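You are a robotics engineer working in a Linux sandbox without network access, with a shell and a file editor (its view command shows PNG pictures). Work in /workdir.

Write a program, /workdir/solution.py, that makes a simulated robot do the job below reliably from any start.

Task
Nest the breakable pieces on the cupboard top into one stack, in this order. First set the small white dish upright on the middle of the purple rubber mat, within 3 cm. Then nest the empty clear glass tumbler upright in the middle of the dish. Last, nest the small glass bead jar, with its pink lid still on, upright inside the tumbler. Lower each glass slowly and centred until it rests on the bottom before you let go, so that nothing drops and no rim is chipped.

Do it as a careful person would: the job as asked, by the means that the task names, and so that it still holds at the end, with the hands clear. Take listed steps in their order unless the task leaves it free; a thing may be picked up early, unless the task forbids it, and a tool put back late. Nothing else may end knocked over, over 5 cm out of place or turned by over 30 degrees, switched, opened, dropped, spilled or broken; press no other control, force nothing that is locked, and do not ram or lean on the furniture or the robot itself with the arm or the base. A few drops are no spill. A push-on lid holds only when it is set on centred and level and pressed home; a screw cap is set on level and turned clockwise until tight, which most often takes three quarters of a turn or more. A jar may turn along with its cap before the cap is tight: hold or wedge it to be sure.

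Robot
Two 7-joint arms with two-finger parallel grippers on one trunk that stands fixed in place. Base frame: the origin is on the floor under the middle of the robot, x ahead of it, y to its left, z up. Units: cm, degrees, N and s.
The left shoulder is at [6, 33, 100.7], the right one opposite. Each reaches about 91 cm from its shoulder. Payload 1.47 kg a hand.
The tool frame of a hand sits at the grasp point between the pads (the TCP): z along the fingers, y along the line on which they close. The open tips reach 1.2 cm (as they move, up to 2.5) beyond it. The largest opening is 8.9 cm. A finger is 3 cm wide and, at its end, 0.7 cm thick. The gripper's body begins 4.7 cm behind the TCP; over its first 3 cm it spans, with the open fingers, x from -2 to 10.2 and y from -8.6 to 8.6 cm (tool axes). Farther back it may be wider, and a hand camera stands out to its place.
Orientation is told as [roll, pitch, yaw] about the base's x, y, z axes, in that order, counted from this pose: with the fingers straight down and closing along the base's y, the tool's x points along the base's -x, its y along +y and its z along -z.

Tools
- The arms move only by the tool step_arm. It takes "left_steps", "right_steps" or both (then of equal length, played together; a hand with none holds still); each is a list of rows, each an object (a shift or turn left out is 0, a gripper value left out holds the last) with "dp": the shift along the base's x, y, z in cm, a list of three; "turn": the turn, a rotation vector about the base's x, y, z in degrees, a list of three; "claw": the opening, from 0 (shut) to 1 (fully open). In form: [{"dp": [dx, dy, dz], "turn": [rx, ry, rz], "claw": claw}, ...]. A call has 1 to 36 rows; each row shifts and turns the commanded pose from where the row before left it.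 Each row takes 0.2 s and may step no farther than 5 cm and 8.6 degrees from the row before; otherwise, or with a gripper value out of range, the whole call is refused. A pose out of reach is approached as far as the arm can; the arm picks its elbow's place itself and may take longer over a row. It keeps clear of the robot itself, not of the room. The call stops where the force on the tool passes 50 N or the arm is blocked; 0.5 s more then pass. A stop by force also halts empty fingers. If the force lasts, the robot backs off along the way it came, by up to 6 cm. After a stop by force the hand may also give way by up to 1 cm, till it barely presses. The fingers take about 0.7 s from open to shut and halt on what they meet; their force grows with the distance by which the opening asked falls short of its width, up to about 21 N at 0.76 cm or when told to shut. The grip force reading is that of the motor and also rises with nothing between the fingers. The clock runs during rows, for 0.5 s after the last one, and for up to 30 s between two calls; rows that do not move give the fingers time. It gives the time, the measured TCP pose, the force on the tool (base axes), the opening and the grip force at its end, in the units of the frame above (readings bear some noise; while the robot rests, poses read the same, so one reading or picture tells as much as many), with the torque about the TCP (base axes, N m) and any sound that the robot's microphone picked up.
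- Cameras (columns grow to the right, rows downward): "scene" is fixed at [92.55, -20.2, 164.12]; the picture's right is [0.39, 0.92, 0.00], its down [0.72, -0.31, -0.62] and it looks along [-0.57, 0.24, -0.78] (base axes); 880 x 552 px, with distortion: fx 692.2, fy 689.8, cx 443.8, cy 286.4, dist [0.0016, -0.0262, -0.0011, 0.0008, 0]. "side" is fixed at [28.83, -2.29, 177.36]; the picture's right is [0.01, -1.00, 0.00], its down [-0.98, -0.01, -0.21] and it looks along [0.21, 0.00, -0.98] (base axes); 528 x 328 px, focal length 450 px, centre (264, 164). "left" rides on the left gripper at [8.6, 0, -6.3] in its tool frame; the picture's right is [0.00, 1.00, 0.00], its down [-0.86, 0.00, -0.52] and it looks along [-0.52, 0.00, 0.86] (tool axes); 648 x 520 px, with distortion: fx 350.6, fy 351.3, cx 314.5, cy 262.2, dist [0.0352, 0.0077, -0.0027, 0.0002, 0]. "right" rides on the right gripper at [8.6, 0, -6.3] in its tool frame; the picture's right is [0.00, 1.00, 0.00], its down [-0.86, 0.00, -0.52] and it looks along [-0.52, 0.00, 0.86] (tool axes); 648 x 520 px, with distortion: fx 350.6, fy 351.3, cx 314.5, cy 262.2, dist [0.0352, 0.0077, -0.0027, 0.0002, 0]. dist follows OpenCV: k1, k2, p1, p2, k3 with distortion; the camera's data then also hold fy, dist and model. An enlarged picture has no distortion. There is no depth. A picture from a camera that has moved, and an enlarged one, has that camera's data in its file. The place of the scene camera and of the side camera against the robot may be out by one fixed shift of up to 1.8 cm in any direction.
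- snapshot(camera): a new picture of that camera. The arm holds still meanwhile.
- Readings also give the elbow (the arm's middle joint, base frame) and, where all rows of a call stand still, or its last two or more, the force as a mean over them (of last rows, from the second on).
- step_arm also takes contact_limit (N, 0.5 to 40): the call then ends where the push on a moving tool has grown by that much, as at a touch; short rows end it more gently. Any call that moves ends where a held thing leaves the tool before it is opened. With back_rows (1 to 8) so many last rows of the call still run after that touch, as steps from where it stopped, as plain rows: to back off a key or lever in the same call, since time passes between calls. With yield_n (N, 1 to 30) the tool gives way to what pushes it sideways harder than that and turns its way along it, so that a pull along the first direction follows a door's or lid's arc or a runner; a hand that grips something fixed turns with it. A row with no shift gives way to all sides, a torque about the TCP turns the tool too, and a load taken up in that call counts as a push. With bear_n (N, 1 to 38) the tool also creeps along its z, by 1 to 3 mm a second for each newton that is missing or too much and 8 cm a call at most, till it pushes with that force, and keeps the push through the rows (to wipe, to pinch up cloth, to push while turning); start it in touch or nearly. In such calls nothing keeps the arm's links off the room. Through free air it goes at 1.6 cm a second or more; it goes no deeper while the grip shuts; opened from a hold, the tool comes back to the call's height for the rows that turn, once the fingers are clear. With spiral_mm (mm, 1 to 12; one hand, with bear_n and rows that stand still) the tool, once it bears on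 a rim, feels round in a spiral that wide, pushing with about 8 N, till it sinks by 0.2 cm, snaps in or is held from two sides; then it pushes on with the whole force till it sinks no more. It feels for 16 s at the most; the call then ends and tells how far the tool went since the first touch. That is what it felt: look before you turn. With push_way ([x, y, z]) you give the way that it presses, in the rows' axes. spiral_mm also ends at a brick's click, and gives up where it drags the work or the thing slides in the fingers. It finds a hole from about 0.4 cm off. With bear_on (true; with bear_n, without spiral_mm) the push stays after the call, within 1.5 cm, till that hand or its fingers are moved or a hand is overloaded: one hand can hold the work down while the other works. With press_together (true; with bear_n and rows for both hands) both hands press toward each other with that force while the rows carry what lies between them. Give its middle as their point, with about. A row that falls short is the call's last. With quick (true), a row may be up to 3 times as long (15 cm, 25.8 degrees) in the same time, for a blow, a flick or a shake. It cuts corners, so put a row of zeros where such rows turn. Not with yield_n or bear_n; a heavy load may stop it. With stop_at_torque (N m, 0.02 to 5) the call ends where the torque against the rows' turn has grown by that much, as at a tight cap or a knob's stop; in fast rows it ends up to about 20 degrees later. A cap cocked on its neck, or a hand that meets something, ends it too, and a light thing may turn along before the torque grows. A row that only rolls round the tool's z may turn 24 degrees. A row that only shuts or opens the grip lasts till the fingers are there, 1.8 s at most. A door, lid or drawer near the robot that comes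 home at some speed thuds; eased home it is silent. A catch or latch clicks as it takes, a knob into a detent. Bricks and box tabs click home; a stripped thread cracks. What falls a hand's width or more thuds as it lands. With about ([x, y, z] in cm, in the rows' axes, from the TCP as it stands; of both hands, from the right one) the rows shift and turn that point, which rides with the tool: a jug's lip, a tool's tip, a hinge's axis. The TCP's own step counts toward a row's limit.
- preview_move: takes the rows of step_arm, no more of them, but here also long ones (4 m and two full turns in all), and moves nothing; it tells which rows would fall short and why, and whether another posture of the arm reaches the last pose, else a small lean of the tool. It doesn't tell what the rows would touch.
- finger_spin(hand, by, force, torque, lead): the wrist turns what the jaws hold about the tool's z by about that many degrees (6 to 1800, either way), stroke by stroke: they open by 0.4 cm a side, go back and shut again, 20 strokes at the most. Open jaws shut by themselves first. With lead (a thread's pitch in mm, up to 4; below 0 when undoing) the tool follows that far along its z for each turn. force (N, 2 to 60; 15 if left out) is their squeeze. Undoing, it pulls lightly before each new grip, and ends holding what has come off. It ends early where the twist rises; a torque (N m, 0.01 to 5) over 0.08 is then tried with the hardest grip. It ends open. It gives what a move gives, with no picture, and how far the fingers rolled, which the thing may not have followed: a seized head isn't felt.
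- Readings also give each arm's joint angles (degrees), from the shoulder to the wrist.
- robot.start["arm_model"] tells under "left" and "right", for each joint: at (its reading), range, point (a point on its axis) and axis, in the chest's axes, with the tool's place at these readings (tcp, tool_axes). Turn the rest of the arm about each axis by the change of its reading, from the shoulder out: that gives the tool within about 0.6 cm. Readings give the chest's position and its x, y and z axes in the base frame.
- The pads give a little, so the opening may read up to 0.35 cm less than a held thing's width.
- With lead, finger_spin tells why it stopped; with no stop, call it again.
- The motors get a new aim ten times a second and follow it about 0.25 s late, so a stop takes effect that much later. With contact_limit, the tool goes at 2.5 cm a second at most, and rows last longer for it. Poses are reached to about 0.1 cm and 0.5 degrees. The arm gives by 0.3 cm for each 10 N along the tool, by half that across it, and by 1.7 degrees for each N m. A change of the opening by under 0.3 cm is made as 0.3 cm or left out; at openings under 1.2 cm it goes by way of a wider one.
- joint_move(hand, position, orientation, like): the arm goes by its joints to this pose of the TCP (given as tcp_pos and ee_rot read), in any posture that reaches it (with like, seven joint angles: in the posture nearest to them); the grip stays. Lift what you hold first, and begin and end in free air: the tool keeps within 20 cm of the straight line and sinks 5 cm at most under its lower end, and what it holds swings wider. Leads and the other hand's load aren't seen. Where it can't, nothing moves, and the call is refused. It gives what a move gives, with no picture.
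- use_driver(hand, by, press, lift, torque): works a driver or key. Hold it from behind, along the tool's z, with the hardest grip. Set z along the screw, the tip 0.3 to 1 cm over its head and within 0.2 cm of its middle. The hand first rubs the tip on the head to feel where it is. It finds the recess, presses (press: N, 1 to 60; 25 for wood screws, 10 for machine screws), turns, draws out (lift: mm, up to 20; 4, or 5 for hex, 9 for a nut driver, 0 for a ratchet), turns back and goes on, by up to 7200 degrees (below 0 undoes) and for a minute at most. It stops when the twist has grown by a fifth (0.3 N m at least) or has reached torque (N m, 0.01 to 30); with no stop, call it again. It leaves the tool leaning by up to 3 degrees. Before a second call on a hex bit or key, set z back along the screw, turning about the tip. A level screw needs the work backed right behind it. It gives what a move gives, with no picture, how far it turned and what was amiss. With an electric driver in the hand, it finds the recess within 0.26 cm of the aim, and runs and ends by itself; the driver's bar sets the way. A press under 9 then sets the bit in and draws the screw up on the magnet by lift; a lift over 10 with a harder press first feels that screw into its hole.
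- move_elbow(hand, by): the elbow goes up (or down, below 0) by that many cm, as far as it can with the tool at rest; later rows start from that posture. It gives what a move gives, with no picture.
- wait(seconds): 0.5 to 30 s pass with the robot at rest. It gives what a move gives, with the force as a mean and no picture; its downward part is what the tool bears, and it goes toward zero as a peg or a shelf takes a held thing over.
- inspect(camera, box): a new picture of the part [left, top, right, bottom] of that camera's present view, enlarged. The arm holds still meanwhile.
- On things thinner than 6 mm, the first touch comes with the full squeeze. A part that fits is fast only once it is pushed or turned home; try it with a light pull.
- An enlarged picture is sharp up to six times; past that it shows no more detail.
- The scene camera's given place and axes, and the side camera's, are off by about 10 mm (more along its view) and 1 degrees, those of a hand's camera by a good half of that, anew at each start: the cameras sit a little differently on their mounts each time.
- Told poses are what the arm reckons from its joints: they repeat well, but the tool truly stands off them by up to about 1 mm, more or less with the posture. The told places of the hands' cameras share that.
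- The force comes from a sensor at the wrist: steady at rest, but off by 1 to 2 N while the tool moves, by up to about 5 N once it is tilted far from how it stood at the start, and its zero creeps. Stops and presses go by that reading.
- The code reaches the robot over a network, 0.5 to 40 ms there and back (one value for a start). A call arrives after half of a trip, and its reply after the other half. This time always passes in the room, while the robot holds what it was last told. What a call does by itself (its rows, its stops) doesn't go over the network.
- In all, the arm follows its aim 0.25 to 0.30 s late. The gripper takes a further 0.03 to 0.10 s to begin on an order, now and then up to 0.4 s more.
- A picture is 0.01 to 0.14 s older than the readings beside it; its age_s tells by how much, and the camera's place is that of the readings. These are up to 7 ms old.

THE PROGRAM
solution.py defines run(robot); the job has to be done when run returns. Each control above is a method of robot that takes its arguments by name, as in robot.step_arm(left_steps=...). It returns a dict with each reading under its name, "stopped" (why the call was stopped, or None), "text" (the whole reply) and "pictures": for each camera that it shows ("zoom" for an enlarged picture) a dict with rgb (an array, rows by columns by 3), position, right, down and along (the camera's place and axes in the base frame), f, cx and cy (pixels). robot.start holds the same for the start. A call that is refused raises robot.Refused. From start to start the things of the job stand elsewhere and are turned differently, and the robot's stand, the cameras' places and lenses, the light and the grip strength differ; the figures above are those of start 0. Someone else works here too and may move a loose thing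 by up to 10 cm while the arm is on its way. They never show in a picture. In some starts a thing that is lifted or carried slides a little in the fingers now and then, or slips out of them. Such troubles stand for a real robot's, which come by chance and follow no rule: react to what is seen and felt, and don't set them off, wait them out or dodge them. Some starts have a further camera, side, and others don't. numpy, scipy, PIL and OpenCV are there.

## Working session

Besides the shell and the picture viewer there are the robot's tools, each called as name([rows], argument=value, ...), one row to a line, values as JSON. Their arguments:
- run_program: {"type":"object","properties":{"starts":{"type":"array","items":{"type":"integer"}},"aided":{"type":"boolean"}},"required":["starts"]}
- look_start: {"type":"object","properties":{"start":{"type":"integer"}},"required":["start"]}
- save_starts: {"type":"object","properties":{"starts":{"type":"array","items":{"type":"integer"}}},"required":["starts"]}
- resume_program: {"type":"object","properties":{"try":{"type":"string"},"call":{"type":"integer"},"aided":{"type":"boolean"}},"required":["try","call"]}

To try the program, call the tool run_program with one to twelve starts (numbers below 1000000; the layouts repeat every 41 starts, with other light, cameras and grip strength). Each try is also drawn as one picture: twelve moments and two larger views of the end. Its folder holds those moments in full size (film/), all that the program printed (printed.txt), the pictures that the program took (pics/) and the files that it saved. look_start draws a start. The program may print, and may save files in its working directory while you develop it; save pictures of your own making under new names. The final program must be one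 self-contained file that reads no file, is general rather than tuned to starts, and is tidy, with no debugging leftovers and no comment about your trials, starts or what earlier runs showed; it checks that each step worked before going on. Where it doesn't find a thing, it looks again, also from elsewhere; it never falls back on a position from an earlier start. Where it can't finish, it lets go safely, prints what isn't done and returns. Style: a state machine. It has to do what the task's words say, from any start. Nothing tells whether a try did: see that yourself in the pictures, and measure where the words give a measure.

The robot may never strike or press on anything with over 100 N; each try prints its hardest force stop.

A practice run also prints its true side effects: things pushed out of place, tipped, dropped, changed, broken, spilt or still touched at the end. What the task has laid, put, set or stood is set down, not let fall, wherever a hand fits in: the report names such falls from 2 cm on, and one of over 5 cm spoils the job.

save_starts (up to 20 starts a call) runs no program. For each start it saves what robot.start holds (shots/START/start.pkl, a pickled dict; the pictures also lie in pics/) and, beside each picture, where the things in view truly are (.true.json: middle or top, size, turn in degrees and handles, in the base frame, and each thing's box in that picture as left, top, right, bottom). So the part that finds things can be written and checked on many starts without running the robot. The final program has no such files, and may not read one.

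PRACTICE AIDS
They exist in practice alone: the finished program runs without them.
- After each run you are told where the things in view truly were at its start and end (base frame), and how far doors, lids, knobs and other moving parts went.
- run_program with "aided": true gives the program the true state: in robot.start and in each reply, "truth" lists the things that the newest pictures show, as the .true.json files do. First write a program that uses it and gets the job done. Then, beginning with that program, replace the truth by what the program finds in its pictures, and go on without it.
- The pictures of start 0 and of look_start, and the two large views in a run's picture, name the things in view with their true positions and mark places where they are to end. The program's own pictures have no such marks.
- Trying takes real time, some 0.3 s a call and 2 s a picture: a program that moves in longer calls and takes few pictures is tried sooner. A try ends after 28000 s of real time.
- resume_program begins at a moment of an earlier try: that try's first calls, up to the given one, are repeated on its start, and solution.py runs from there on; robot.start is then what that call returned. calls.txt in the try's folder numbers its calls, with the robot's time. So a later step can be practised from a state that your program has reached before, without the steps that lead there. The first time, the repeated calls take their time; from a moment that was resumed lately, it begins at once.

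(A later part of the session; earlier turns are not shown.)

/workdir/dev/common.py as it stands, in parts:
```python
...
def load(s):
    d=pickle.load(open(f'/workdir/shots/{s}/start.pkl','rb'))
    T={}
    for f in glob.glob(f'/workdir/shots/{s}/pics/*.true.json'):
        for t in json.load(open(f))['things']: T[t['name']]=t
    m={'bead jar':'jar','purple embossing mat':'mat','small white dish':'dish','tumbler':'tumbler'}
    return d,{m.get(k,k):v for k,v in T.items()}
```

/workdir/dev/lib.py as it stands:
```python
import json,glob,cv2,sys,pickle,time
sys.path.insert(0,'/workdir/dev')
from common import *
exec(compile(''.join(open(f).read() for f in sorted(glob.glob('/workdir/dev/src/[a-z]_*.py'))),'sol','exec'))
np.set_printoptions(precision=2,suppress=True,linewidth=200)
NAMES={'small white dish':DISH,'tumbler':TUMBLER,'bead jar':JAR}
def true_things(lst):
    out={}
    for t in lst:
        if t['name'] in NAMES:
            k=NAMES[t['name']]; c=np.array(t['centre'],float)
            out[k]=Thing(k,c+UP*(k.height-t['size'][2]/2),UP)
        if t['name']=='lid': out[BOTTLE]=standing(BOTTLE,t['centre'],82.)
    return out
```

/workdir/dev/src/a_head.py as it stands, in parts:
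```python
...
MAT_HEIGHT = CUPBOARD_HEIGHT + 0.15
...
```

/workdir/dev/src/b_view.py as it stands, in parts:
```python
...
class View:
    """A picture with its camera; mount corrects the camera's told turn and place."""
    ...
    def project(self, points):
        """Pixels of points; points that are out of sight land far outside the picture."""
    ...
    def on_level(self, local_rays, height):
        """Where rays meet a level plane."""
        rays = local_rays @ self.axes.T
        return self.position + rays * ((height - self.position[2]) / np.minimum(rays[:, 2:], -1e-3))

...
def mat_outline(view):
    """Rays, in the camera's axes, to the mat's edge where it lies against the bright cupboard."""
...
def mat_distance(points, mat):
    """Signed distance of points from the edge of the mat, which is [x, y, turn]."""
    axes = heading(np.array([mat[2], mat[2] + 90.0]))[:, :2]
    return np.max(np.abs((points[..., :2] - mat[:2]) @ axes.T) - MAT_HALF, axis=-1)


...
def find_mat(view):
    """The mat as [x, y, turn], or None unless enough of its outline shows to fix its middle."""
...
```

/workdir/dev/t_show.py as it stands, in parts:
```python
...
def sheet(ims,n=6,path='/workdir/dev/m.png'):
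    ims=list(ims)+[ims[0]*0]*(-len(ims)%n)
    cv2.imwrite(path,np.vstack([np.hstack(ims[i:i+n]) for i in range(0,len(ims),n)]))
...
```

```bash
cd /workdir; echo == 1033; sed -n '/grip dish/,/grip tumbler/p' runs/029_start1033/log.txt | cut -c1-210; echo == 1031; sed -n '/grip jar/,$p' runs/029_start1031/log.txt | cut -c1-210
```

```text
== 1033
  93.0 #57 grip dish right [68.97  6.5  86.  ] az 70 lean 22 [29. 50.  0. 66. 19. 49. 37.]
  96.1    #60 load None top [ 0.08 -0.07  0.  ] tilt 0.0 true tilt,foot (1, 82.0) foot 82.00 w 0.72
  96.1    ** staged dish both 0.68 cm -8.0 deg
  96.1    #61 TRUE in hand [-0.09 -4.22  4.06] change [-0. -0.  0.] down [-0.    0.37  0.93] tilt 0 w 1.56 F [0.3, 0.0, 0.0] [0.03, 0.02, 0.03]
  97.5    #62 TRUE in hand [ 0.61 -4.08  4.74] change [0.7  0.15 0.68] down [0.13 0.37 0.92] tilt 0 w 1.56 F [0.2, 0.3, -0.2] [-0.02, 0.02, 0.02]
 104.2    #65 TRUE in hand [ 0.37 -4.17  4.75] change [-0.24 -0.09  0.01] down [0.01 0.37 0.93] tilt 8 w 0.72 F [0.2, 0.2, -1.0] [-0.09, 0.05, 0.01]
 112.5       match 1 0.23 [0. 0. 0.] 33
 112.5       match 27 0.61 [-0.1  0.   0.6] 33
 112.5    #69 load True top [-0.13 -0.01 -0.03] tilt 8.5 true tilt,foot (8, 85.4) foot 86.51 w 0.72
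 112.5 #69 carry dish right [68.91  6.28 91.05] az 70 lean 22 [28. 47. -0. 64. 18. 54. 39.]
 117.7 #71 centre dish right [36.19  6.88 90.13] az 89 lean 24 [ 39.   1.  10. 134.  30.  30.  47.]
 117.7       match 1 0.91 [0. 0. 0.] 35
 117.7       match 27 0.91 [ 0.  0. -0.] 35
 117.7    #72 load False top [ 0.12 -0.06  0.02] tilt 0.2 true tilt,foot (0, 85.5) foot 85.52 w 0.72
 117.7    #72 seen
 117.7 #72 carry dish right [36.19  6.88 90.13] az 89 lean 24 [ 39.   1.  10. 134.  30.  30.  47.]
 119.8 #74 centre dish right [42.43  5.64 90.04] az 90 lean 24 [ 35.   7.   7. 125.  30.  35.  41.]
 119.8       match 1 0.80 [0. 0. 0.] 35
 119.8       match 27 0.80 [ 0.  0. -0.] 35
 119.8    #75 load False top [ 0.04 -0.1   0.02] tilt 0.2 true tilt,foot (0, 85.4) foot 85.42 w 0.72
 119.8    #75 seen
 119.8 #75 seek_base dish right [42.43  5.64 90.04] az 90 lean 24 [ 35.   7.   7. 125.  30.  35.  41.]
 123.6    #78 seen
 123.6 #78 carry dish right [ 52.09   6.35 107.7 ] az 90 lean 24 [31. 14.  4. 87. 20. 67. 50.]
 127.8 #80 centre dish right [36.28  6.86 90.08] az 90 lean 24 [ 38.   1.  12. 133.  31.  30.  46.]
 127.8       match 1 0.81 [0. 0. 0.] 35
 127.8       match 27 0.81 [ 0.  0. -0.] 35
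 127.8    #81 load False top [ 0.09 -0.17 -0.  ] tilt 0.3 true tilt,foot (1, 85.4) foot 85.50 w 0.72
 127.8    #81 seen
 127.8 #81 carry dish right [36.28  6.86 90.08] az 90 lean 24 [ 38.   1.  12. 133.  31.  30.  46.]
 129.8 #83 centre dish right [42.38  5.61 90.04] az 90 lean 24 [ 34.   7.   8. 125.  30.  34.  41.]
 129.8       match 1 0.81 [0. 0. 0.] 35
 129.8       match 27 0.81 [ 0.  0. -0.] 35
 129.8    #84 load False top [ 0.09 -0.13  0.04] tilt 0.1 true tilt,foot (0, 85.4) foot 85.44 w 0.72
 129.8    #84 seen
 131.1 #85 lower dish right [42.39  5.62 90.13] az 90 lean 24 [ 34.   7.   8. 125.  30.  35.  41.]
 131.1       F [ 0.1  0.2 -1.1] z 90.12 left 3.37 w 0.72 (array([44.3 , 10.9 , 89.05]), 0, 85.4)
 136.2    #88 step_arm STOP stopped in row 14 (right hand): the force on the tool changed by as much as was asked; the commanded pose now lies on the row's line, as far along as the tool got []
 140.9       F [0.5 0.4 0.2] z 86.79 left 0.04 w 0.72 (array([44.4 , 10.9 , 85.75]), 0, 82.1)
 143.3       F [0.  0.  2.6] z 86.77 left 0.02 w 0.72 (array([44.4 , 10.9 , 85.75]), 0, 82.1)
 144.5 #92 release dish right [42.42  5.62 86.77] az 89 lean 24 [ 39.  11.   4. 127.  34.  30.  37.]
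 150.0 #94 verify dish right [42.42  5.65 92.6 ] az 89 lean 24 [ 39.   5.   3. 124.  28.  38.  43.]
 154.8    #98 seen dish [-0.05 -0.18  0.05] d39 | tumbler [-0.05 -0.26  0.  ] d38 |
 156.8    #101 seen dish [-0.04 -0.18  0.05] d39 | tumbler [-0.04 -0.24  0.  ] d41 |
 156.8    !! Setback('the dish was not seen in its place')
 156.8 #101 recover dish right [ 46.74   4.15 115.2 ] az 48 lean 15 [38.  4.  4. 86.  1. 75. 43.]
 156.8 #101 look_again dish right [ 46.74   4.15 115.2 ] az 48 lean 15 [38.  4.  4. 86.  1. 75. 43.]
 160.0    #105 seen dish [-0.05 -0.2   0.05] d34 | tumbler [-0.06 -0.26  0.  ] d33 |
 160.0 #105 choose dish right [ 44.56   7.3  110.92] az 50 lean 15 [40.  4.  6. 94.  1. 68. 27.]
 160.0 #105 reach dish right [ 44.56   7.3  110.92] az 50 lean 15 [40.  4.  6. 94.  1. 68. 27.]
 171.2 #112 approach dish left [44.34  1.59 95.39] az 90 lean 22 [ 13.  23.  40.  94. -27.  88.  60.]
 171.2    #113 seen dish [-0.05 -0.02  0.05] d21 |
 174.4    #115 seen dish [-0.09 -0.01  0.05] d17 |
 178.1 #116 grip dish left [44.35  5.48 86.09] az 90 lean 22 [  8.  24.  39. 109. -31.  72.  62.]
 181.1    #119 load None top [-0.09 -0.01 -0.05] tilt 0.0 true tilt,foot (0, 82.1) foot 82.15 w 0.72
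 181.1    #120 TRUE in hand [ 0.11 -4.16  4.04] change [-0.26  0.01 -0.7 ] down [-0.    0.38  0.93] tilt 0 w 0.72 F [0.2, 0.2, -1.3] [-0.05, 0.03, 0.02]
 184.7       match 1 0.72 [0. 0. 0.] 32
 184.7       match 27 0.72 [0. 0. 0.] 32
 184.7    #122 load False top [-0.16  0.01 -0.  ] tilt 0.2 true tilt,foot (0, 85.5) foot 85.50 w 0.72
 184.7 #122 carry dish left [44.3   5.53 89.47] az 90 lean 22 [  8.  20.  40. 107. -28.  76.  60.]
 186.7 #124 centre dish left [38.36  6.67 89.45] az 90 lean 22 [  6.  10.  42. 119. -22.  72.  60.]
 186.7       match 1 0.79 [0. 0. 0.] 32
 186.7       match 27 0.79 [0. 0. 0.] 32
 186.7    #125 load False top [-0.1   0.05 -0.02] tilt 0.2 true tilt,foot (0, 85.5) foot 85.48 w 0.72
 186.7    #125 seen
 186.7 #125 carry dish left [38.36  6.67 89.45] az 90 lean 22 [  6.  10.  42. 119. -22.  72.  60.]
 189.5 #127 centre dish left [50.51  4.17 89.45] az 91 lean 22 [ 11.  32.  37.  92. -34.  82.  57.]
 189.5       match 1 0.64 [0. 0. 0.] 32
 189.5       match 27 0.67 [-0.1  0.   0.1] 32
 189.5    #128 load False top [-0.13  0.05  0.06] tilt 0.2 true tilt,foot (0, 85.4) foot 85.46 w 0.72
 189.5    #128 seen
 189.5 #128 seek_base dish left [50.51  4.17 89.45] az 91 lean 22 [ 11.  32.  37.  92. -34.  82.  57.]
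 193.4    #131 seen
 193.4 #131 carry dish left [ 55.4    8.04 108.6 ] az 91 lean 22 [ 16.  32.  34.  57. -34. 110.  40.]
 197.7 #133 centre dish left [38.38  6.8  89.49] az 91 lean 22 [  7.  10.  42. 120. -21.  72.  59.]
 197.7       match 1 0.80 [0. 0. 0.] 32
 197.7       match 27 0.80 [ 0.  0. -0.] 32
 197.7    #134 load False top [-0.16  0.08  0.  ] tilt 0.2 true tilt,foot (0, 85.4) foot 85.50 w 0.72
 197.7    #134 seen
 197.7 #134 carry dish left [38.38  6.8  89.49] az 91 lean 22 [  7.  10.  42. 120. -21.  72.  59.]
 200.5 #136 centre dish left [50.61  4.19 89.47] az 89 lean 22 [ 11.  31.  37.  92. -34.  81.  57.]
 200.5       match 1 0.64 [0. 0. 0.] 32
 200.5       match 27 0.70 [-0.1  0.  -0. ] 32
 200.5    #137 load False top [-0.14  0.07 -0.01] tilt 0.3 true tilt,foot (0, 85.4) foot 85.49 w 0.72
 200.5    #137 seen
 201.8 #138 lower dish left [50.54  4.09 89.52] az 91 lean 22 [ 11.  32.  37.  92. -33.  82.  57.]
 201.8       F [ 0.2  0.2 -1.2] z 89.52 left 3.39 w 0.72 (array([50.6 ,  9.5 , 89.05]), 0, 85.5)
 206.9    #141 step_arm STOP stopped in row 14 (left hand): the force on the tool changed by as much as was asked; the commanded pose now lies on the row's line, as far along as the tool got []
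 211.7       F [0.1 0.3 0.4] z 86.12 left -0.01 w 0.72 (array([50.6 ,  9.4 , 85.65]), 0, 82.0)
 212.8 #143 release dish left [50.54  4.04 86.12] az 91 lean 22 [ 12.  34.  35.  93. -35.  78.  59.]
 218.9 #145 verify dish left [50.57  4.05 92.02] az 91 lean 22 [ 12.  30.  36.  89. -32.  85.  56.]
 223.7    #149 seen dish [-0.02 -0.07  0.05] d39 | tumbler [-0.02 -0.11  0.  ] d37 |
 223.7    !! Setback('the dish was not seen in its place')
 223.7 #149 recover dish left [ 50.89  13.95 115.65] az -29 lean 15 [-10. -10.  28. 100.   8.  74.  20.]
 223.7 #149 look_again dish left [ 50.89  13.95 115.65] az -29 lean 15 [-10. -10.  28. 100.   8.  74.  20.]
 226.5    #153 seen dish [-0.02 -0.04  0.05] d34 | tumbler [-0.02 -0.1   0.  ] d33 |
 226.5 #153 choose dish left [ 49.59  12.58 110.9 ] az -29 lean 15 [ -8. -13.  29. 110.   9.  67.  20.]
 226.5 #153 reach dish left [ 49.59  12.58 110.9 ] az -29 lean 15 [ -8. -13.  29. 110.   9.  67.  20.]
 237.0 #160 approach dish left [50.65  0.27 95.42] az 90 lean 22 [ 20.  34.  34.  77. -31.  93.  55.]
 237.0    #161 seen dish [-0.05 -0.05  0.05] d21 |
 240.1    #163 seen dish [-0.09 -0.07  0.05] d17 |
 243.8 #164 grip dish left [50.63  4.02 86.12] az 90 lean 22 [ 15.  33.  32.  94. -33.  76.  58.]
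 246.8    #167 load None top [-0.09 -0.07  0.05] tilt 0.0 true tilt,foot (2, 81.9) foot 82.15 w 0.72
 250.4       match 1 0.84 [0. 0. 0.] 33
 250.4       match 27 0.84 [0. 0. 0.] 33
 250.4    #170 load False top [-0.08 -0.09  0.05] tilt 0.2 true tilt,foot (2, 85.2) foot 85.45 w 0.72
 250.4 #170 carry dish left [50.64  3.99 89.46] az 90 lean 22 [ 15.  30.  32.  92. -31.  80.  56.]
 253.2 #172 centre dish left [38.09  6.88 89.46] az 91 lean 22 [  9.   9.  39. 120. -20.  72.  58.]
 253.2       match 1 0.80 [0. 0. 0.] 33
 253.2       match 27 0.80 [ 0.  0. -0.] 33
 253.2    #173 load False top [-0.03  0.    0.08] tilt 0.4 true tilt,foot (2, 85.1) foot 85.48 w 0.72
 253.2    #173 seen
 253.2 #173 carry dish left [38.09  6.88 89.46] az 91 lean 22 [  9.   9.  39. 120. -20.  72.  58.]
 256.0 #175 centre dish left [50.27  4.23 89.52] az 89 lean 22 [ 14.  29.  33.  93. -31.  80.  56.]
 256.0       match 1 0.55 [0. 0. 0.] 33
 256.0       match 27 0.78 [-0.   0.   0.1] 33
 256.0    #176 load False top [-0.06 -0.05  0.03] tilt 0.3 true tilt,foot (1, 85.3) foot 85.53 w 0.72
 256.0    #176 seen
 256.0 #176 seek_base dish left [50.27  4.23 89.52] az 89 lean 22 [ 14.  29.  33.  93. -31.  80.  56.]
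 259.9    #179 seen
 259.9 #179 carry dish left [ 54.85   8.15 108.66] az 89 lean 22 [ 16.  30.  32.  60. -32. 108.  41.]
 264.2 #181 centre dish left [38.37  6.83 89.46] az 90 lean 22 [ 11.   9.  37. 120. -21.  72.  59.]
 264.2       match 1 0.82 [0. 0. 0.] 33
 264.2       match 27 0.82 [0. 0. 0.] 33
 264.2    #182 load False top [-0.06 -0.05  0.09] tilt 0.2 true tilt,foot (2, 85.2) foot 85.49 w 0.72
 264.2    #182 seen
 265.5 #183 lower dish left [38.37  6.83 89.45] az 90 lean 22 [ 11.   9.  37. 120. -21.  72.  59.]
 265.5       F [ 0.2  0.2 -0.8] z 89.45 left 3.31 w 0.72 (array([38.4 , 12.2 , 88.95]), 2, 85.2)
 270.6    #186 step_arm STOP stopped in row 11 (left hand): the force on the tool changed by as much as was asked; the commanded pose now lies on the row's line, as far along as the tool got []
 274.6       F [0.  0.1 0.2] z 86.24 left 0.10 w 0.72 (array([38.4 , 12.3 , 85.75]), 2, 82.0)
 277.1       F [ 0.1 -0.3  2.5] z 86.21 left 0.07 w 0.72 (array([38.4 , 12.3 , 85.75]), 2, 82.0)
 278.3 #190 release dish left [38.37  6.86 86.21] az 90 lean 22 [ 12.  12.  36. 122. -24.  68.  62.]
 283.8 #192 verify dish left [38.32  6.91 92.1 ] az 89 lean 22 [ 11.   6.  37. 118. -18.  74.  56.]
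 288.3    #196 seen dish [0.02 0.06 0.05] d39 | tumbler [-0.04 -0.11  0.  ] d38 |
 288.3 #196 choose dish left [ 38.18   6.21 115.76] az -32 lean 15 [ 11. -24.  22. 112.   9.  76.  29.]
 288.3 #196 reach tumbler left [ 38.18   6.21 115.76] az -32 lean 15 [ 11. -24.  22. 112.   9.  76.  29.]
 297.1 #203 approach tumbler left [43.99 26.82 98.8 ] az -63 lean 0 [  0. -17.   8. 131.   3.  66.   7.]
 297.1    #204 seen dish [-0.01  0.04  0.05] d28 | tumbler [-0.02 -0.04  0.  ] d16 |
 300.3    #206 seen dish [-0.05  0.03  0.05] d25 | tumbler [-0.03 -0.06  0.  ] d13 |
 303.9 #207 grip tumbler left [43.98 26.8  88.87] az 90 lean 0 [  1. -10.   9. 142.   2.  48.   8.]
== 1031
 200.8 #121 grip jar right [ 92.8  -16.01  92.82] az 10 lean 60 [11. 68. -0. 48. -4.  3.  5.]
 204.7    #124 load None top [-0.19 -0.05 -0.05] tilt 0.0 true tilt,foot (0, 82.0) foot 82.00 w 5.08
 204.7    ** staged jar both 0.34 cm 6.4 deg
 204.7    #125 TRUE in hand [-4.84  0.03  4.08] change [-0.  0.  0.] down [-0.87  0.01  0.5 ] tilt 0 w 5.96 F [0.2, -0.6, 0.4] [0.04, 0.06, 0.06]
 206.2    #126 TRUE in hand [-5.61 -0.02  3.65] change [-0.76 -0.04 -0.43] down [-0.92  0.    0.4 ] tilt 0 w 5.96 F [0.5, -0.2, 0.6] [0.0, 0.1, 0.01]
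 220.7       match 1 -0.04 [0. 0. 0.] 36
 220.7       match 27 0.83 [-0.62  0.    0.12] 36
 220.7    #133 load True top [ 0.26  0.   -0.14] tilt 1.2 true tilt,foot (6, 85.9) foot 86.11 w 5.08
 220.7 #133 carry jar right [ 92.87 -16.03  97.56] az 10 lean 61 [11. 64.  0. 48. -4.  7.  5.]
 231.0 #137 centre jar right [ 55.84   6.36 105.89] az -20 lean 62 [114.  53. -84. 102.  -6.  39.  73.]
 231.0       match 1 0.87 [0. 0. 0.] 38
 231.0       match 27 0.89 [-0.05  0.   -0.09] 38
 231.0    #138 load False top [ 0.15 -0.08 -0.19] tilt 0.2 true tilt,foot (5, 94.3) foot 94.46 w 5.08
 231.0    #138 seen
 231.0 #138 seek_base jar right [ 55.84   6.36 105.89] az -20 lean 62 [114.  53. -84. 102.  -6.  39.  73.]
 236.4    #143 seen dish [-0.27  0.05  0.05] d33 | tumbler [-0.34  0.07 -0.05] d27 |
 236.4 #143 carry jar right [ 44.71  10.3  105.61] az -19 lean 62 [132.  55. -89. 106.  -5.  49.  78.]
 241.4 #147 centre jar right [ 55.58   6.28 105.9 ] az -19 lean 62 [115.  52. -85. 103.  -6.  38.  73.]
 241.4       match 1 0.90 [0. 0. 0.] 38
 241.4       match 27 0.91 [-0.09  0.    0.05] 38
 241.4    #148 load False top [ 0.19 -0.06 -0.18] tilt 0.1 true tilt,foot (5, 94.3) foot 94.47 w 5.08
 241.4    #148 seen
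 242.7 #149 lower jar right [ 55.59   6.29 105.9 ] az -19 lean 62 [115.  52. -85. 103.  -6.  38.  73.]
 242.7       F [-0.1 -0.3 -0.7] z 105.9 left 10.02 w 5.08 (array([ 56.1,   6.2, 104.3]), 5, 94.3)
 243.8    #151 step_arm STOP stopped in row 17 (right hand): the force on the tool changed by as much as was asked; the commanded pose now lies on the row's line, as far along as the tool got []
 249.0       F [ 0.3 -0.8  0.2] z 102.98 left 7.10 w 5.08 (array([ 56. ,   6.2, 101.3]), 5, 91.3)
 251.4       F [ 0.  -0.6  1.6] z 102.89 left 7.01 w 5.08 (array([ 56. ,   6.2, 101.2]), 6, 91.2)
 252.6       match 1 0.91 [0. 0. 0.] 38
 252.6       match 27 0.91 [0. 0. 0.] 38
 252.6    #156 load False top [ 0.23 -0.12 -0.1 ] tilt 0.4 true tilt,foot (6, 91.2) foot 91.45 w 5.08
 252.6    !! Setback('the jar came to rest 7.0 cm too high')
 252.6 #156 recover jar right [ 55.54   6.31 102.89] az -19 lean 61 [114.  54. -83. 105.  -5.  36.  75.]
 252.6 #156 retry jar right [ 55.54   6.31 102.89] az -19 lean 61 [114.  54. -83. 105.  -5.  36.  75.]
 255.8 #157 carry jar right [ 55.56   6.3  105.94] az -19 lean 61 [115.  52. -84. 103.  -6.  39.  73.]
 255.8 #158 centre jar right [ 55.56   6.3  105.94] az -19 lean 61 [115.  52. -84. 103.  -6.  39.  73.]
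 255.8       match 1 0.90 [0. 0. 0.] 38
 255.8       match 27 0.90 [0. 0. 0.] 38
 255.8    #159 load False top [ 0.16 -0.14 -0.15] tilt 0.3 true tilt,foot (5, 94.3) foot 94.50 w 5.08
 255.8    #159 seen
 255.8 #159 seek_base jar right [ 55.56   6.3  105.94] az -19 lean 61 [115.  52. -84. 103.  -6.  39.  73.]
 261.4    #164 seen dish [-0.28  0.09  0.05] d33 | tumbler [-0.45  0.15 -0.05] d27 |
 261.4 #164 carry jar right [ 44.53  10.14 105.66] az -19 lean 61 [132.  54. -89. 106.  -5.  49.  78.]
 266.5 #168 centre jar right [ 55.48   6.42 105.93] az -19 lean 62 [115.  52. -85. 103.  -6.  38.  73.]
 266.5       match 1 0.89 [0. 0. 0.] 38
 266.5       match 27 0.89 [0. 0. 0.] 38
 266.5    #169 load False top [ 0.19 -0.12 -0.15] tilt 0.1 true tilt,foot (5, 94.3) foot 94.50 w 5.08
 266.5    #169 seen
 267.8 #170 lower jar right [ 55.48   6.42 105.94] az -19 lean 62 [115.  52. -85. 103.  -6.  38.  73.]
 267.8       F [ 0.3 -0.4 -0.4] z 105.94 left 10.06 w 5.08 (array([ 56. ,   6.3, 104.3]), 5, 94.3)
 268.9    #172 step_arm STOP stopped in row 18 (right hand): the force on the tool changed by as much as was asked; the commanded pose now lies on the row's line, as far along as the tool got []
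 274.2       F [ 0.4 -0.8  0.1] z 102.78 left 6.90 w 5.08 (array([ 55.9,   6.3, 101.1]), 6, 91.1)
 276.7       F [ 0.6 -0.7  0.4] z 102.76 left 6.88 w 5.08 (array([ 55.9,   6.3, 101.1]), 6, 91.1)
 279.1       F [ 0.  -0.2  1.8] z 102.69 left 6.81 w 5.08 (array([ 55.9,   6.3, 101. ]), 6, 91.0)
 280.2       match 1 0.91 [0. 0. 0.] 38
 280.2       match 27 0.91 [0. 0. 0.] 38
 280.2    #179 load False top [ 0.23 -0.11 -0.1 ] tilt 0.1 true tilt,foot (6, 91.0) foot 91.25 w 5.08
 280.2    !! Setback('the jar came to rest 6.8 cm too high')
 280.2 #179 recover jar right [ 55.43   6.43 102.69] az -19 lean 62 [115.  54. -83. 105.  -5.  36.  75.]
 280.2 #179 retry jar right [ 55.43   6.43 102.69] az -19 lean 62 [115.  54. -83. 105.  -5.  36.  75.]
 283.5 #180 carry jar right [ 55.45   6.38 105.94] az -19 lean 62 [115.  52. -85. 103.  -6.  38.  73.]
 293.6 #184 centre jar right [ 92.95 -15.84  96.95] az 11 lean 62 [  9.  65.   3.  48. -10.   5.   7.]
 293.6       match 1 0.79 [0. 0. 0.] 38
 293.6       match 27 0.79 [0. 0. 0.] 38
 293.6    #185 load False top [ 0.28  0.01 -0.14] tilt 0.2 true tilt,foot (6, 85.3) foot 85.51 w 5.08
 293.6    #185 seen
 294.9 #186 lower jar right [ 92.95 -15.85  96.97] az 11 lean 62 [  9.  65.   3.  48. -10.   5.   7.]
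 294.9       F [ 0.8 -0.7 -0.7] z 96.97 left 3.54 w 5.08 (array([ 93.4, -15.7,  95.3]), 6, 85.3)
 300.1    #189 step_arm STOP stopped in row 15 (right hand): the force on the tool changed by as much as was asked; the commanded pose now lies on the row's line, as far along as the tool got []
 305.0       F [ 0.2 -0.8  0.5] z 93.46 left 0.03 w 5.08 (array([ 93.5, -15.7,  91.8]), 5, 81.8)
 307.4       F [-0.1 -0.8  3. ] z 93.45 left 0.02 w 5.08 (array([ 93.5, -15.7,  91.8]), 5, 81.8)
 308.5 #193 release jar right [ 92.99 -15.82  93.45] az 11 lean 62 [ 10.  69.   2.  48. -10.   2.   8.]
 314.2 #195 verify jar right [ 92.94 -15.81  99.24] az 11 lean 62 [ 9. 63.  3. 47. -9.  8.  7.]
 320.0    #199 seen dish [-0.12 -0.03  0.05] d39 | tumbler [-0.37  0.18 -0.05] d32 |
 324.0    #202 seen dish [-0.09 -0.04  0.05] d30 | tumbler [-0.41  0.22 -0.05] d24 |
 329.7    #205 seen dish [-0.15  0.03  0.05] d39 | tumbler [-0.42  0.27 -0.05] d32 | jar [-0.55  0.41  0.05] d62 |
 329.7 #205 choose jar right [ 50.17   8.95 115.2 ] az 37 lean 15 [ 12.  21.  44.  69. -19.  80. -34.]
 329.7 #205 reach jar right [ 50.17   8.95 115.2 ] az 37 lean 15 [ 12.  21.  44.  69. -19.  80. -34.]
 341.7 #212 approach jar right [ 83.13 -17.06  97.76] az 10 lean 60 [ 15.  39.  -6.  91.  -8. -10.  11.]
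 341.7    #213 seen jar [-0.27  0.01  0.05] d20 |
 345.7    #215 seen jar [-0.23 -0.02  0.05] d16 |
 349.2 #216 grip jar right [ 91.93 -16.01  92.82] az 10 lean 60 [11. 65. -1. 54. -8.  1.  9.]
 352.7    #219 load None top [-0.23 -0.03 -0.05] tilt 0.0 true tilt,foot (0, 82.0) foot 82.00 w 5.08
 352.7    #220 TRUE in hand [-4.79 -0.01  4.1 ] change [0.81 0.01 0.45] down [-0.87 -0.01  0.5 ] tilt 0 w 5.08 F [0.2, -0.8, -0.4] [0.03, 0.14, 0.08]
 356.1       match 1 0.91 [0. 0. 0.] 36
 356.1       match 27 0.91 [0. 0. 0.] 36
 356.1    #222 load False top [-0.21 -0.02  0.  ] tilt 0.0 true tilt,foot (0, 85.4) foot 85.45 w 5.08
 356.1 #222 carry jar right [ 91.94 -15.98  96.29] az 10 lean 60 [11. 61. -0. 54. -8.  4.  8.]
 366.4 #226 centre jar right [ 55.19   6.32 105.3 ] az -10 lean 60 [119.  49. -87. 111.  -3.  27.  64.]
 366.4       match 1 0.83 [0. 0. 0.] 36
 366.4       match 27 0.87 [-0.09  0.    0.05] 36
 366.4    #227 load False top [-0.27  0.05  0.01] tilt 0.1 true tilt,foot (0, 94.4) foot 94.46 w 5.08
 366.4    #227 seen
 366.4 #227 seek_base jar right [ 55.19   6.32 105.3 ] az -10 lean 60 [119.  49. -87. 111.  -3.  27.  64.]
 371.9    #232 seen dish [-0.28 -0.03  0.05] d33 | tumbler [-0.49  0.24 -0.05] d27 |
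 371.9 #232 carry jar right [ 43.46   1.68 105.27] az -10 lean 60 [ 150.   52. -105.  133.   -3.   30.   67.]
 377.3 #236 centre jar right [ 55.18   6.36 105.34] az -11 lean 60 [119.  48. -86. 111.  -4.  28.  65.]
 377.3       match 1 0.93 [0. 0. 0.] 36
 377.3       match 27 0.93 [0. 0. 0.] 36
 377.3    #237 load False top [-0.18 -0.02  0.04] tilt 0.4 true tilt,foot (1, 94.4) foot 94.49 w 5.08
 377.3    #237 seen
 378.6 #238 lower jar right [ 55.15   6.29 105.39] az -10 lean 60 [119.  48. -87. 111.  -4.  27.  66.]
 378.6       F [ 0.2 -0.6 -0.4] z 105.38 left 10.09 w 5.08 (array([ 56.3,   6.1, 104.2]), 1, 94.5)
 391.1    #242 step_arm STOP stopped in row 5 (right hand): the force on the tool changed by as much as was asked; the commanded pose now lies on the row's line, as far along as the tool got []
 393.9       F [ 1.5 -1.9  0.7] z 95.63 left 0.34 w 5.08 (array([56.4,  6.1, 94.4]), 1, 84.7)
 396.3       F [ 1.7 -1.7  1. ] z 95.53 left 0.24 w 5.08 (array([56.4,  6. , 94.3]), 1, 84.6)
 398.6    #248 step_arm STOP stopped in row 7 (right hand): the force on the tool changed by as much as was asked; the commanded pose now lies on the row's line, as far along as the tool got []
 401.7       F [ 0.2 -0.8  1. ] z 95.44 left 0.15 w 5.08 (array([56.5,  6. , 94.2]), 1, 84.6)
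 402.8 #250 release jar right [55.31  6.19 95.44] az -10 lean 60 [115.  57. -78. 116.  -1.  17.  72.]
 408.7 #252 verify jar right [ 55.28   6.19 101.39] az -10 lean 60 [118.  52. -84. 114.  -3.  22.  68.]
 413.0    #256 seen dish [-0.17 -0.02  0.05] d39 | tumbler [-0.42  0.06 -0.05] d32 | jar [-0.34  0.11  0.  ] d31 |
 413.0 #256 choose jar right [ 50.85  -3.47 113.97] az 37 lean 30 [ 155.   18. -131.  111.   24.   52.   10.]
 413.0 #256 finish jar right [ 50.85  -3.47 113.97] az 37 lean 30 [ 155.   18. -131.  111.   24.   52.   10.]
 419.7 end; real 774 s wall (np.float64(45.0), np.float64(79.2667777358493)) [array([ 0.  ,  0.01,  0.01,  0.01, -0.07, -1.34]), array([-0.01, -0.  ,  0.01, -0.03, -0.07,  0.41])]
```

```bash
cd /workdir/dev; cat common.py | head -40; cat > t_mat.py <<'EOF'
from lib import *
S=pickle.load(open('../runs/029_start1033/shots.pkl','rb')); ims=[]
for s in S:
    if s['n'] in (72,75,125,128):
        v=View(s['pic'],s['mount']); r=mat_outline(v); m=find_mat(v); im=s['pic']['rgb'][:,:,::-1].copy()
        P=v.on_level(r,MAT_HEIGHT); print(s['n'],m,len(r),np.mean(np.abs(mat_distance(P,np.array([38.3,12.2,-11])))<.7))
        for q in v.project(P): cv2.circle(im,tuple(np.round(q).astype(int)),2,(0,0,255),-1)
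        ims.append(im)
sheet(ims,2)
S=pickle.load(open('../runs/029_start1031/shots.pkl','rb'))
for s in S:
    t=[t for t in s['truth'] if t['name']=='tumbler']
    if t and s['n']>100: print(s['n'],s['state'],t[0]['centre'],t[0]['tilt'],t[0]['foot_top_z'])
EOF
python t_mat.py
```

```text
import pickle, json, glob, os, sys
import numpy as np
def load(s):
    d=pickle.load(open(f'/workdir/shots/{s}/start.pkl','rb'))
    T={}
    for f in glob.glob(f'/workdir/shots/{s}/pics/*.true.json'):
        for t in json.load(open(f))['things']: T[t['name']]=t
    m={'bead jar':'jar','purple embossing mat':'mat','small white dish':'dish','tumbler':'tumbler'}
    return d,{m.get(k,k):v for k,v in T.items()}
72 [ 44.47  10.8  168.7 ] 176 0.7443181818181818
75 None 158 0.7531645569620253
125 [ 50.48   9.55 167.07] 180 0.7444444444444445
128 None 0 nan
numpy/_core/fromnumeric.py:3860: RuntimeWarning: Mean of empty slice.
  return _methods._mean(a, axis=axis, dtype=dtype,
numpy/_core/_methods.py:144: RuntimeWarning: invalid value encountered in scalar divide
  ret = ret.dtype.type(ret / rcount)
Traceback (most recent call last):
  File "/workdir/dev/t_mat.py", line 9, in <module>
    sheet(ims,2)
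    ^^^^^
NameError: name 'sheet' is not defined
```

View /workdir/dev/m.png

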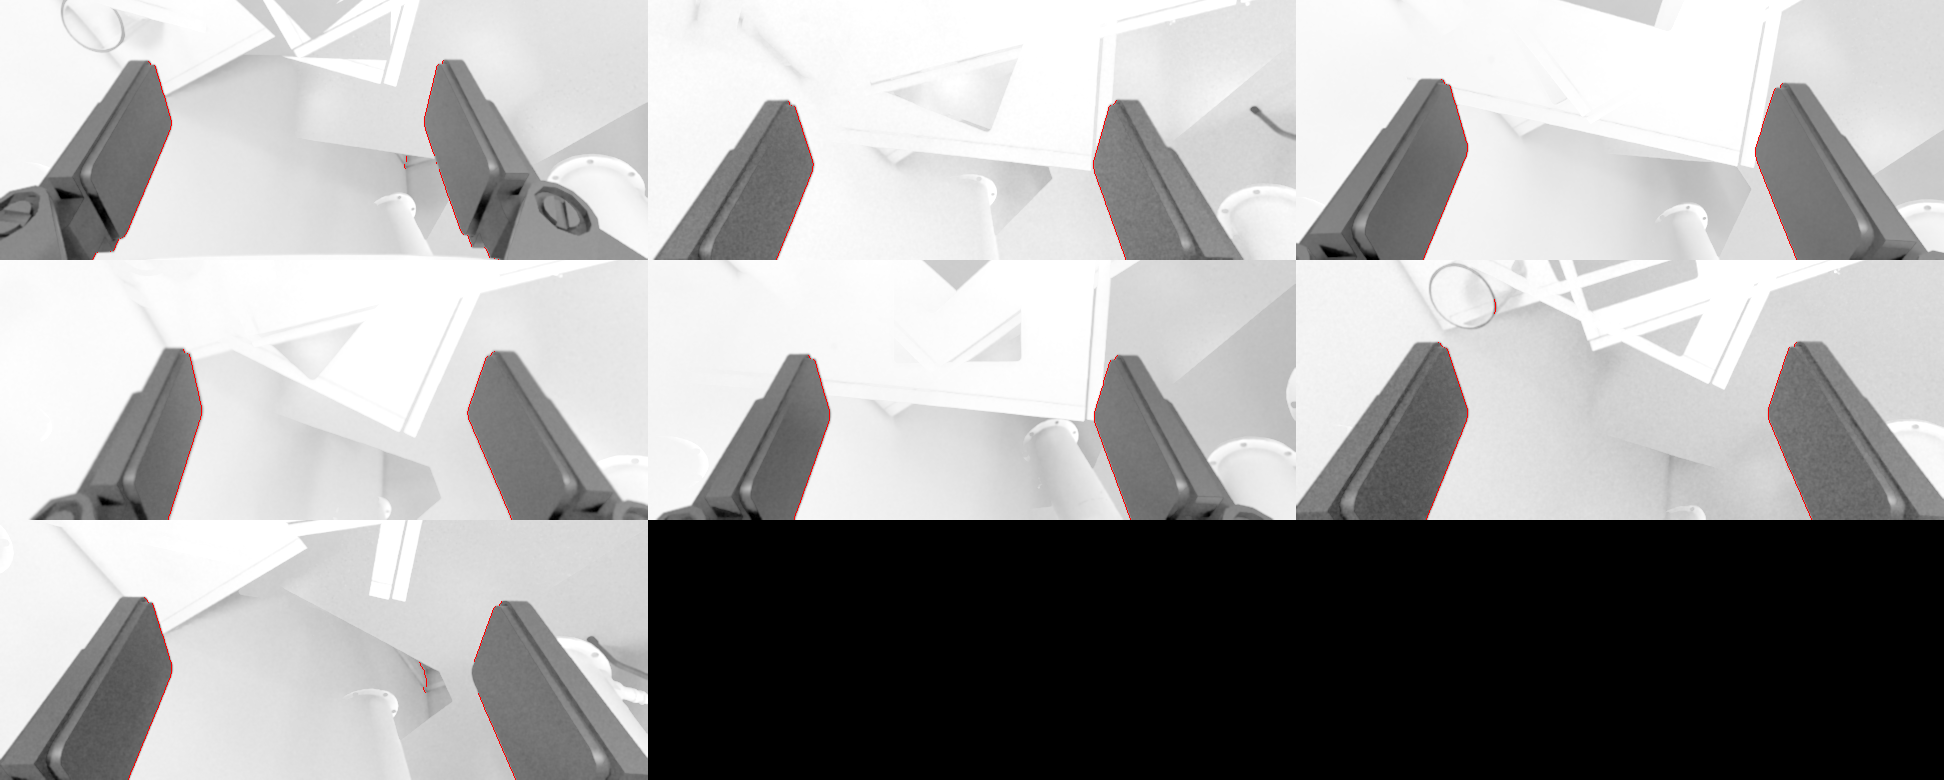

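```bash
cd /workdir/dev; grep -ln "def sheet" *.py; sed -i '1s/.*/from t_slide import */' t_mat.py; python t_mat.py 2>&1 | grep -v Warn
```

```text
t_show.py
  return _methods._mean(a, axis=axis, dtype=dtype,
  ret = ret.dtype.type(ret / rcount)
72 [ 44.47  10.8  168.7 ] 176 0.7443181818181818
75 None 158 0.7531645569620253
125 [ 50.48   9.55 167.07] 180 0.7444444444444445
128 None 0 nan
110 verify [56.6, 6.0, 87.9] 1 [83.2, 92.6]
118 approach [56.6, 6.0, 87.9] 1 [83.2, 92.6]
120 approach [56.6, 6.0, 87.9] 1 [83.2, 92.6]
124 grip [56.6, 6.0, 87.9] 1 [83.2, 92.6]
133 grip [56.6, 6.0, 87.9] 1 [83.2, 92.6]
138 centre [56.6, 6.0, 87.9] 1 [83.2, 92.6]
143 seek_base [56.6, 6.0, 87.9] 1 [83.2, 92.6]
148 centre [56.6, 6.0, 87.9] 1 [83.2, 92.6]
156 lower [56.5, 6.0, 87.9] 4 [83.0, 92.9]
159 centre [56.6, 6.0, 87.9] 3 [83.0, 92.8]
164 seek_base [56.6, 6.0, 87.9] 3 [83.0, 92.8]
169 centre [56.6, 6.0, 87.9] 3 [83.0, 92.8]
179 lower [56.5, 6.0, 87.9] 6 [82.8, 93.1]
185 centre [56.6, 5.9, 87.9] 4 [82.9, 92.9]
199 verify [56.6, 5.9, 87.9] 4 [82.9, 92.9]
202 verify [56.6, 5.9, 87.9] 4 [82.9, 92.9]
205 verify [56.6, 5.9, 87.9] 4 [82.9, 92.9]
213 approach [56.6, 5.9, 87.9] 4 [82.9, 92.9]
215 approach [56.6, 5.9, 87.9] 4 [82.9, 92.9]
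219 grip [56.6, 5.9, 87.9] 4 [82.9, 92.9]
222 grip [56.6, 5.9, 87.9] 4 [82.9, 92.9]
227 centre [56.6, 5.9, 87.9] 4 [82.9, 92.9]
232 seek_base [56.6, 5.9, 87.9] 4 [82.9, 92.9]
237 centre [56.6, 5.9, 87.9] 4 [82.9, 92.9]
256 verify [56.6, 6.0, 87.9] 4 [82.9, 92.8]
```

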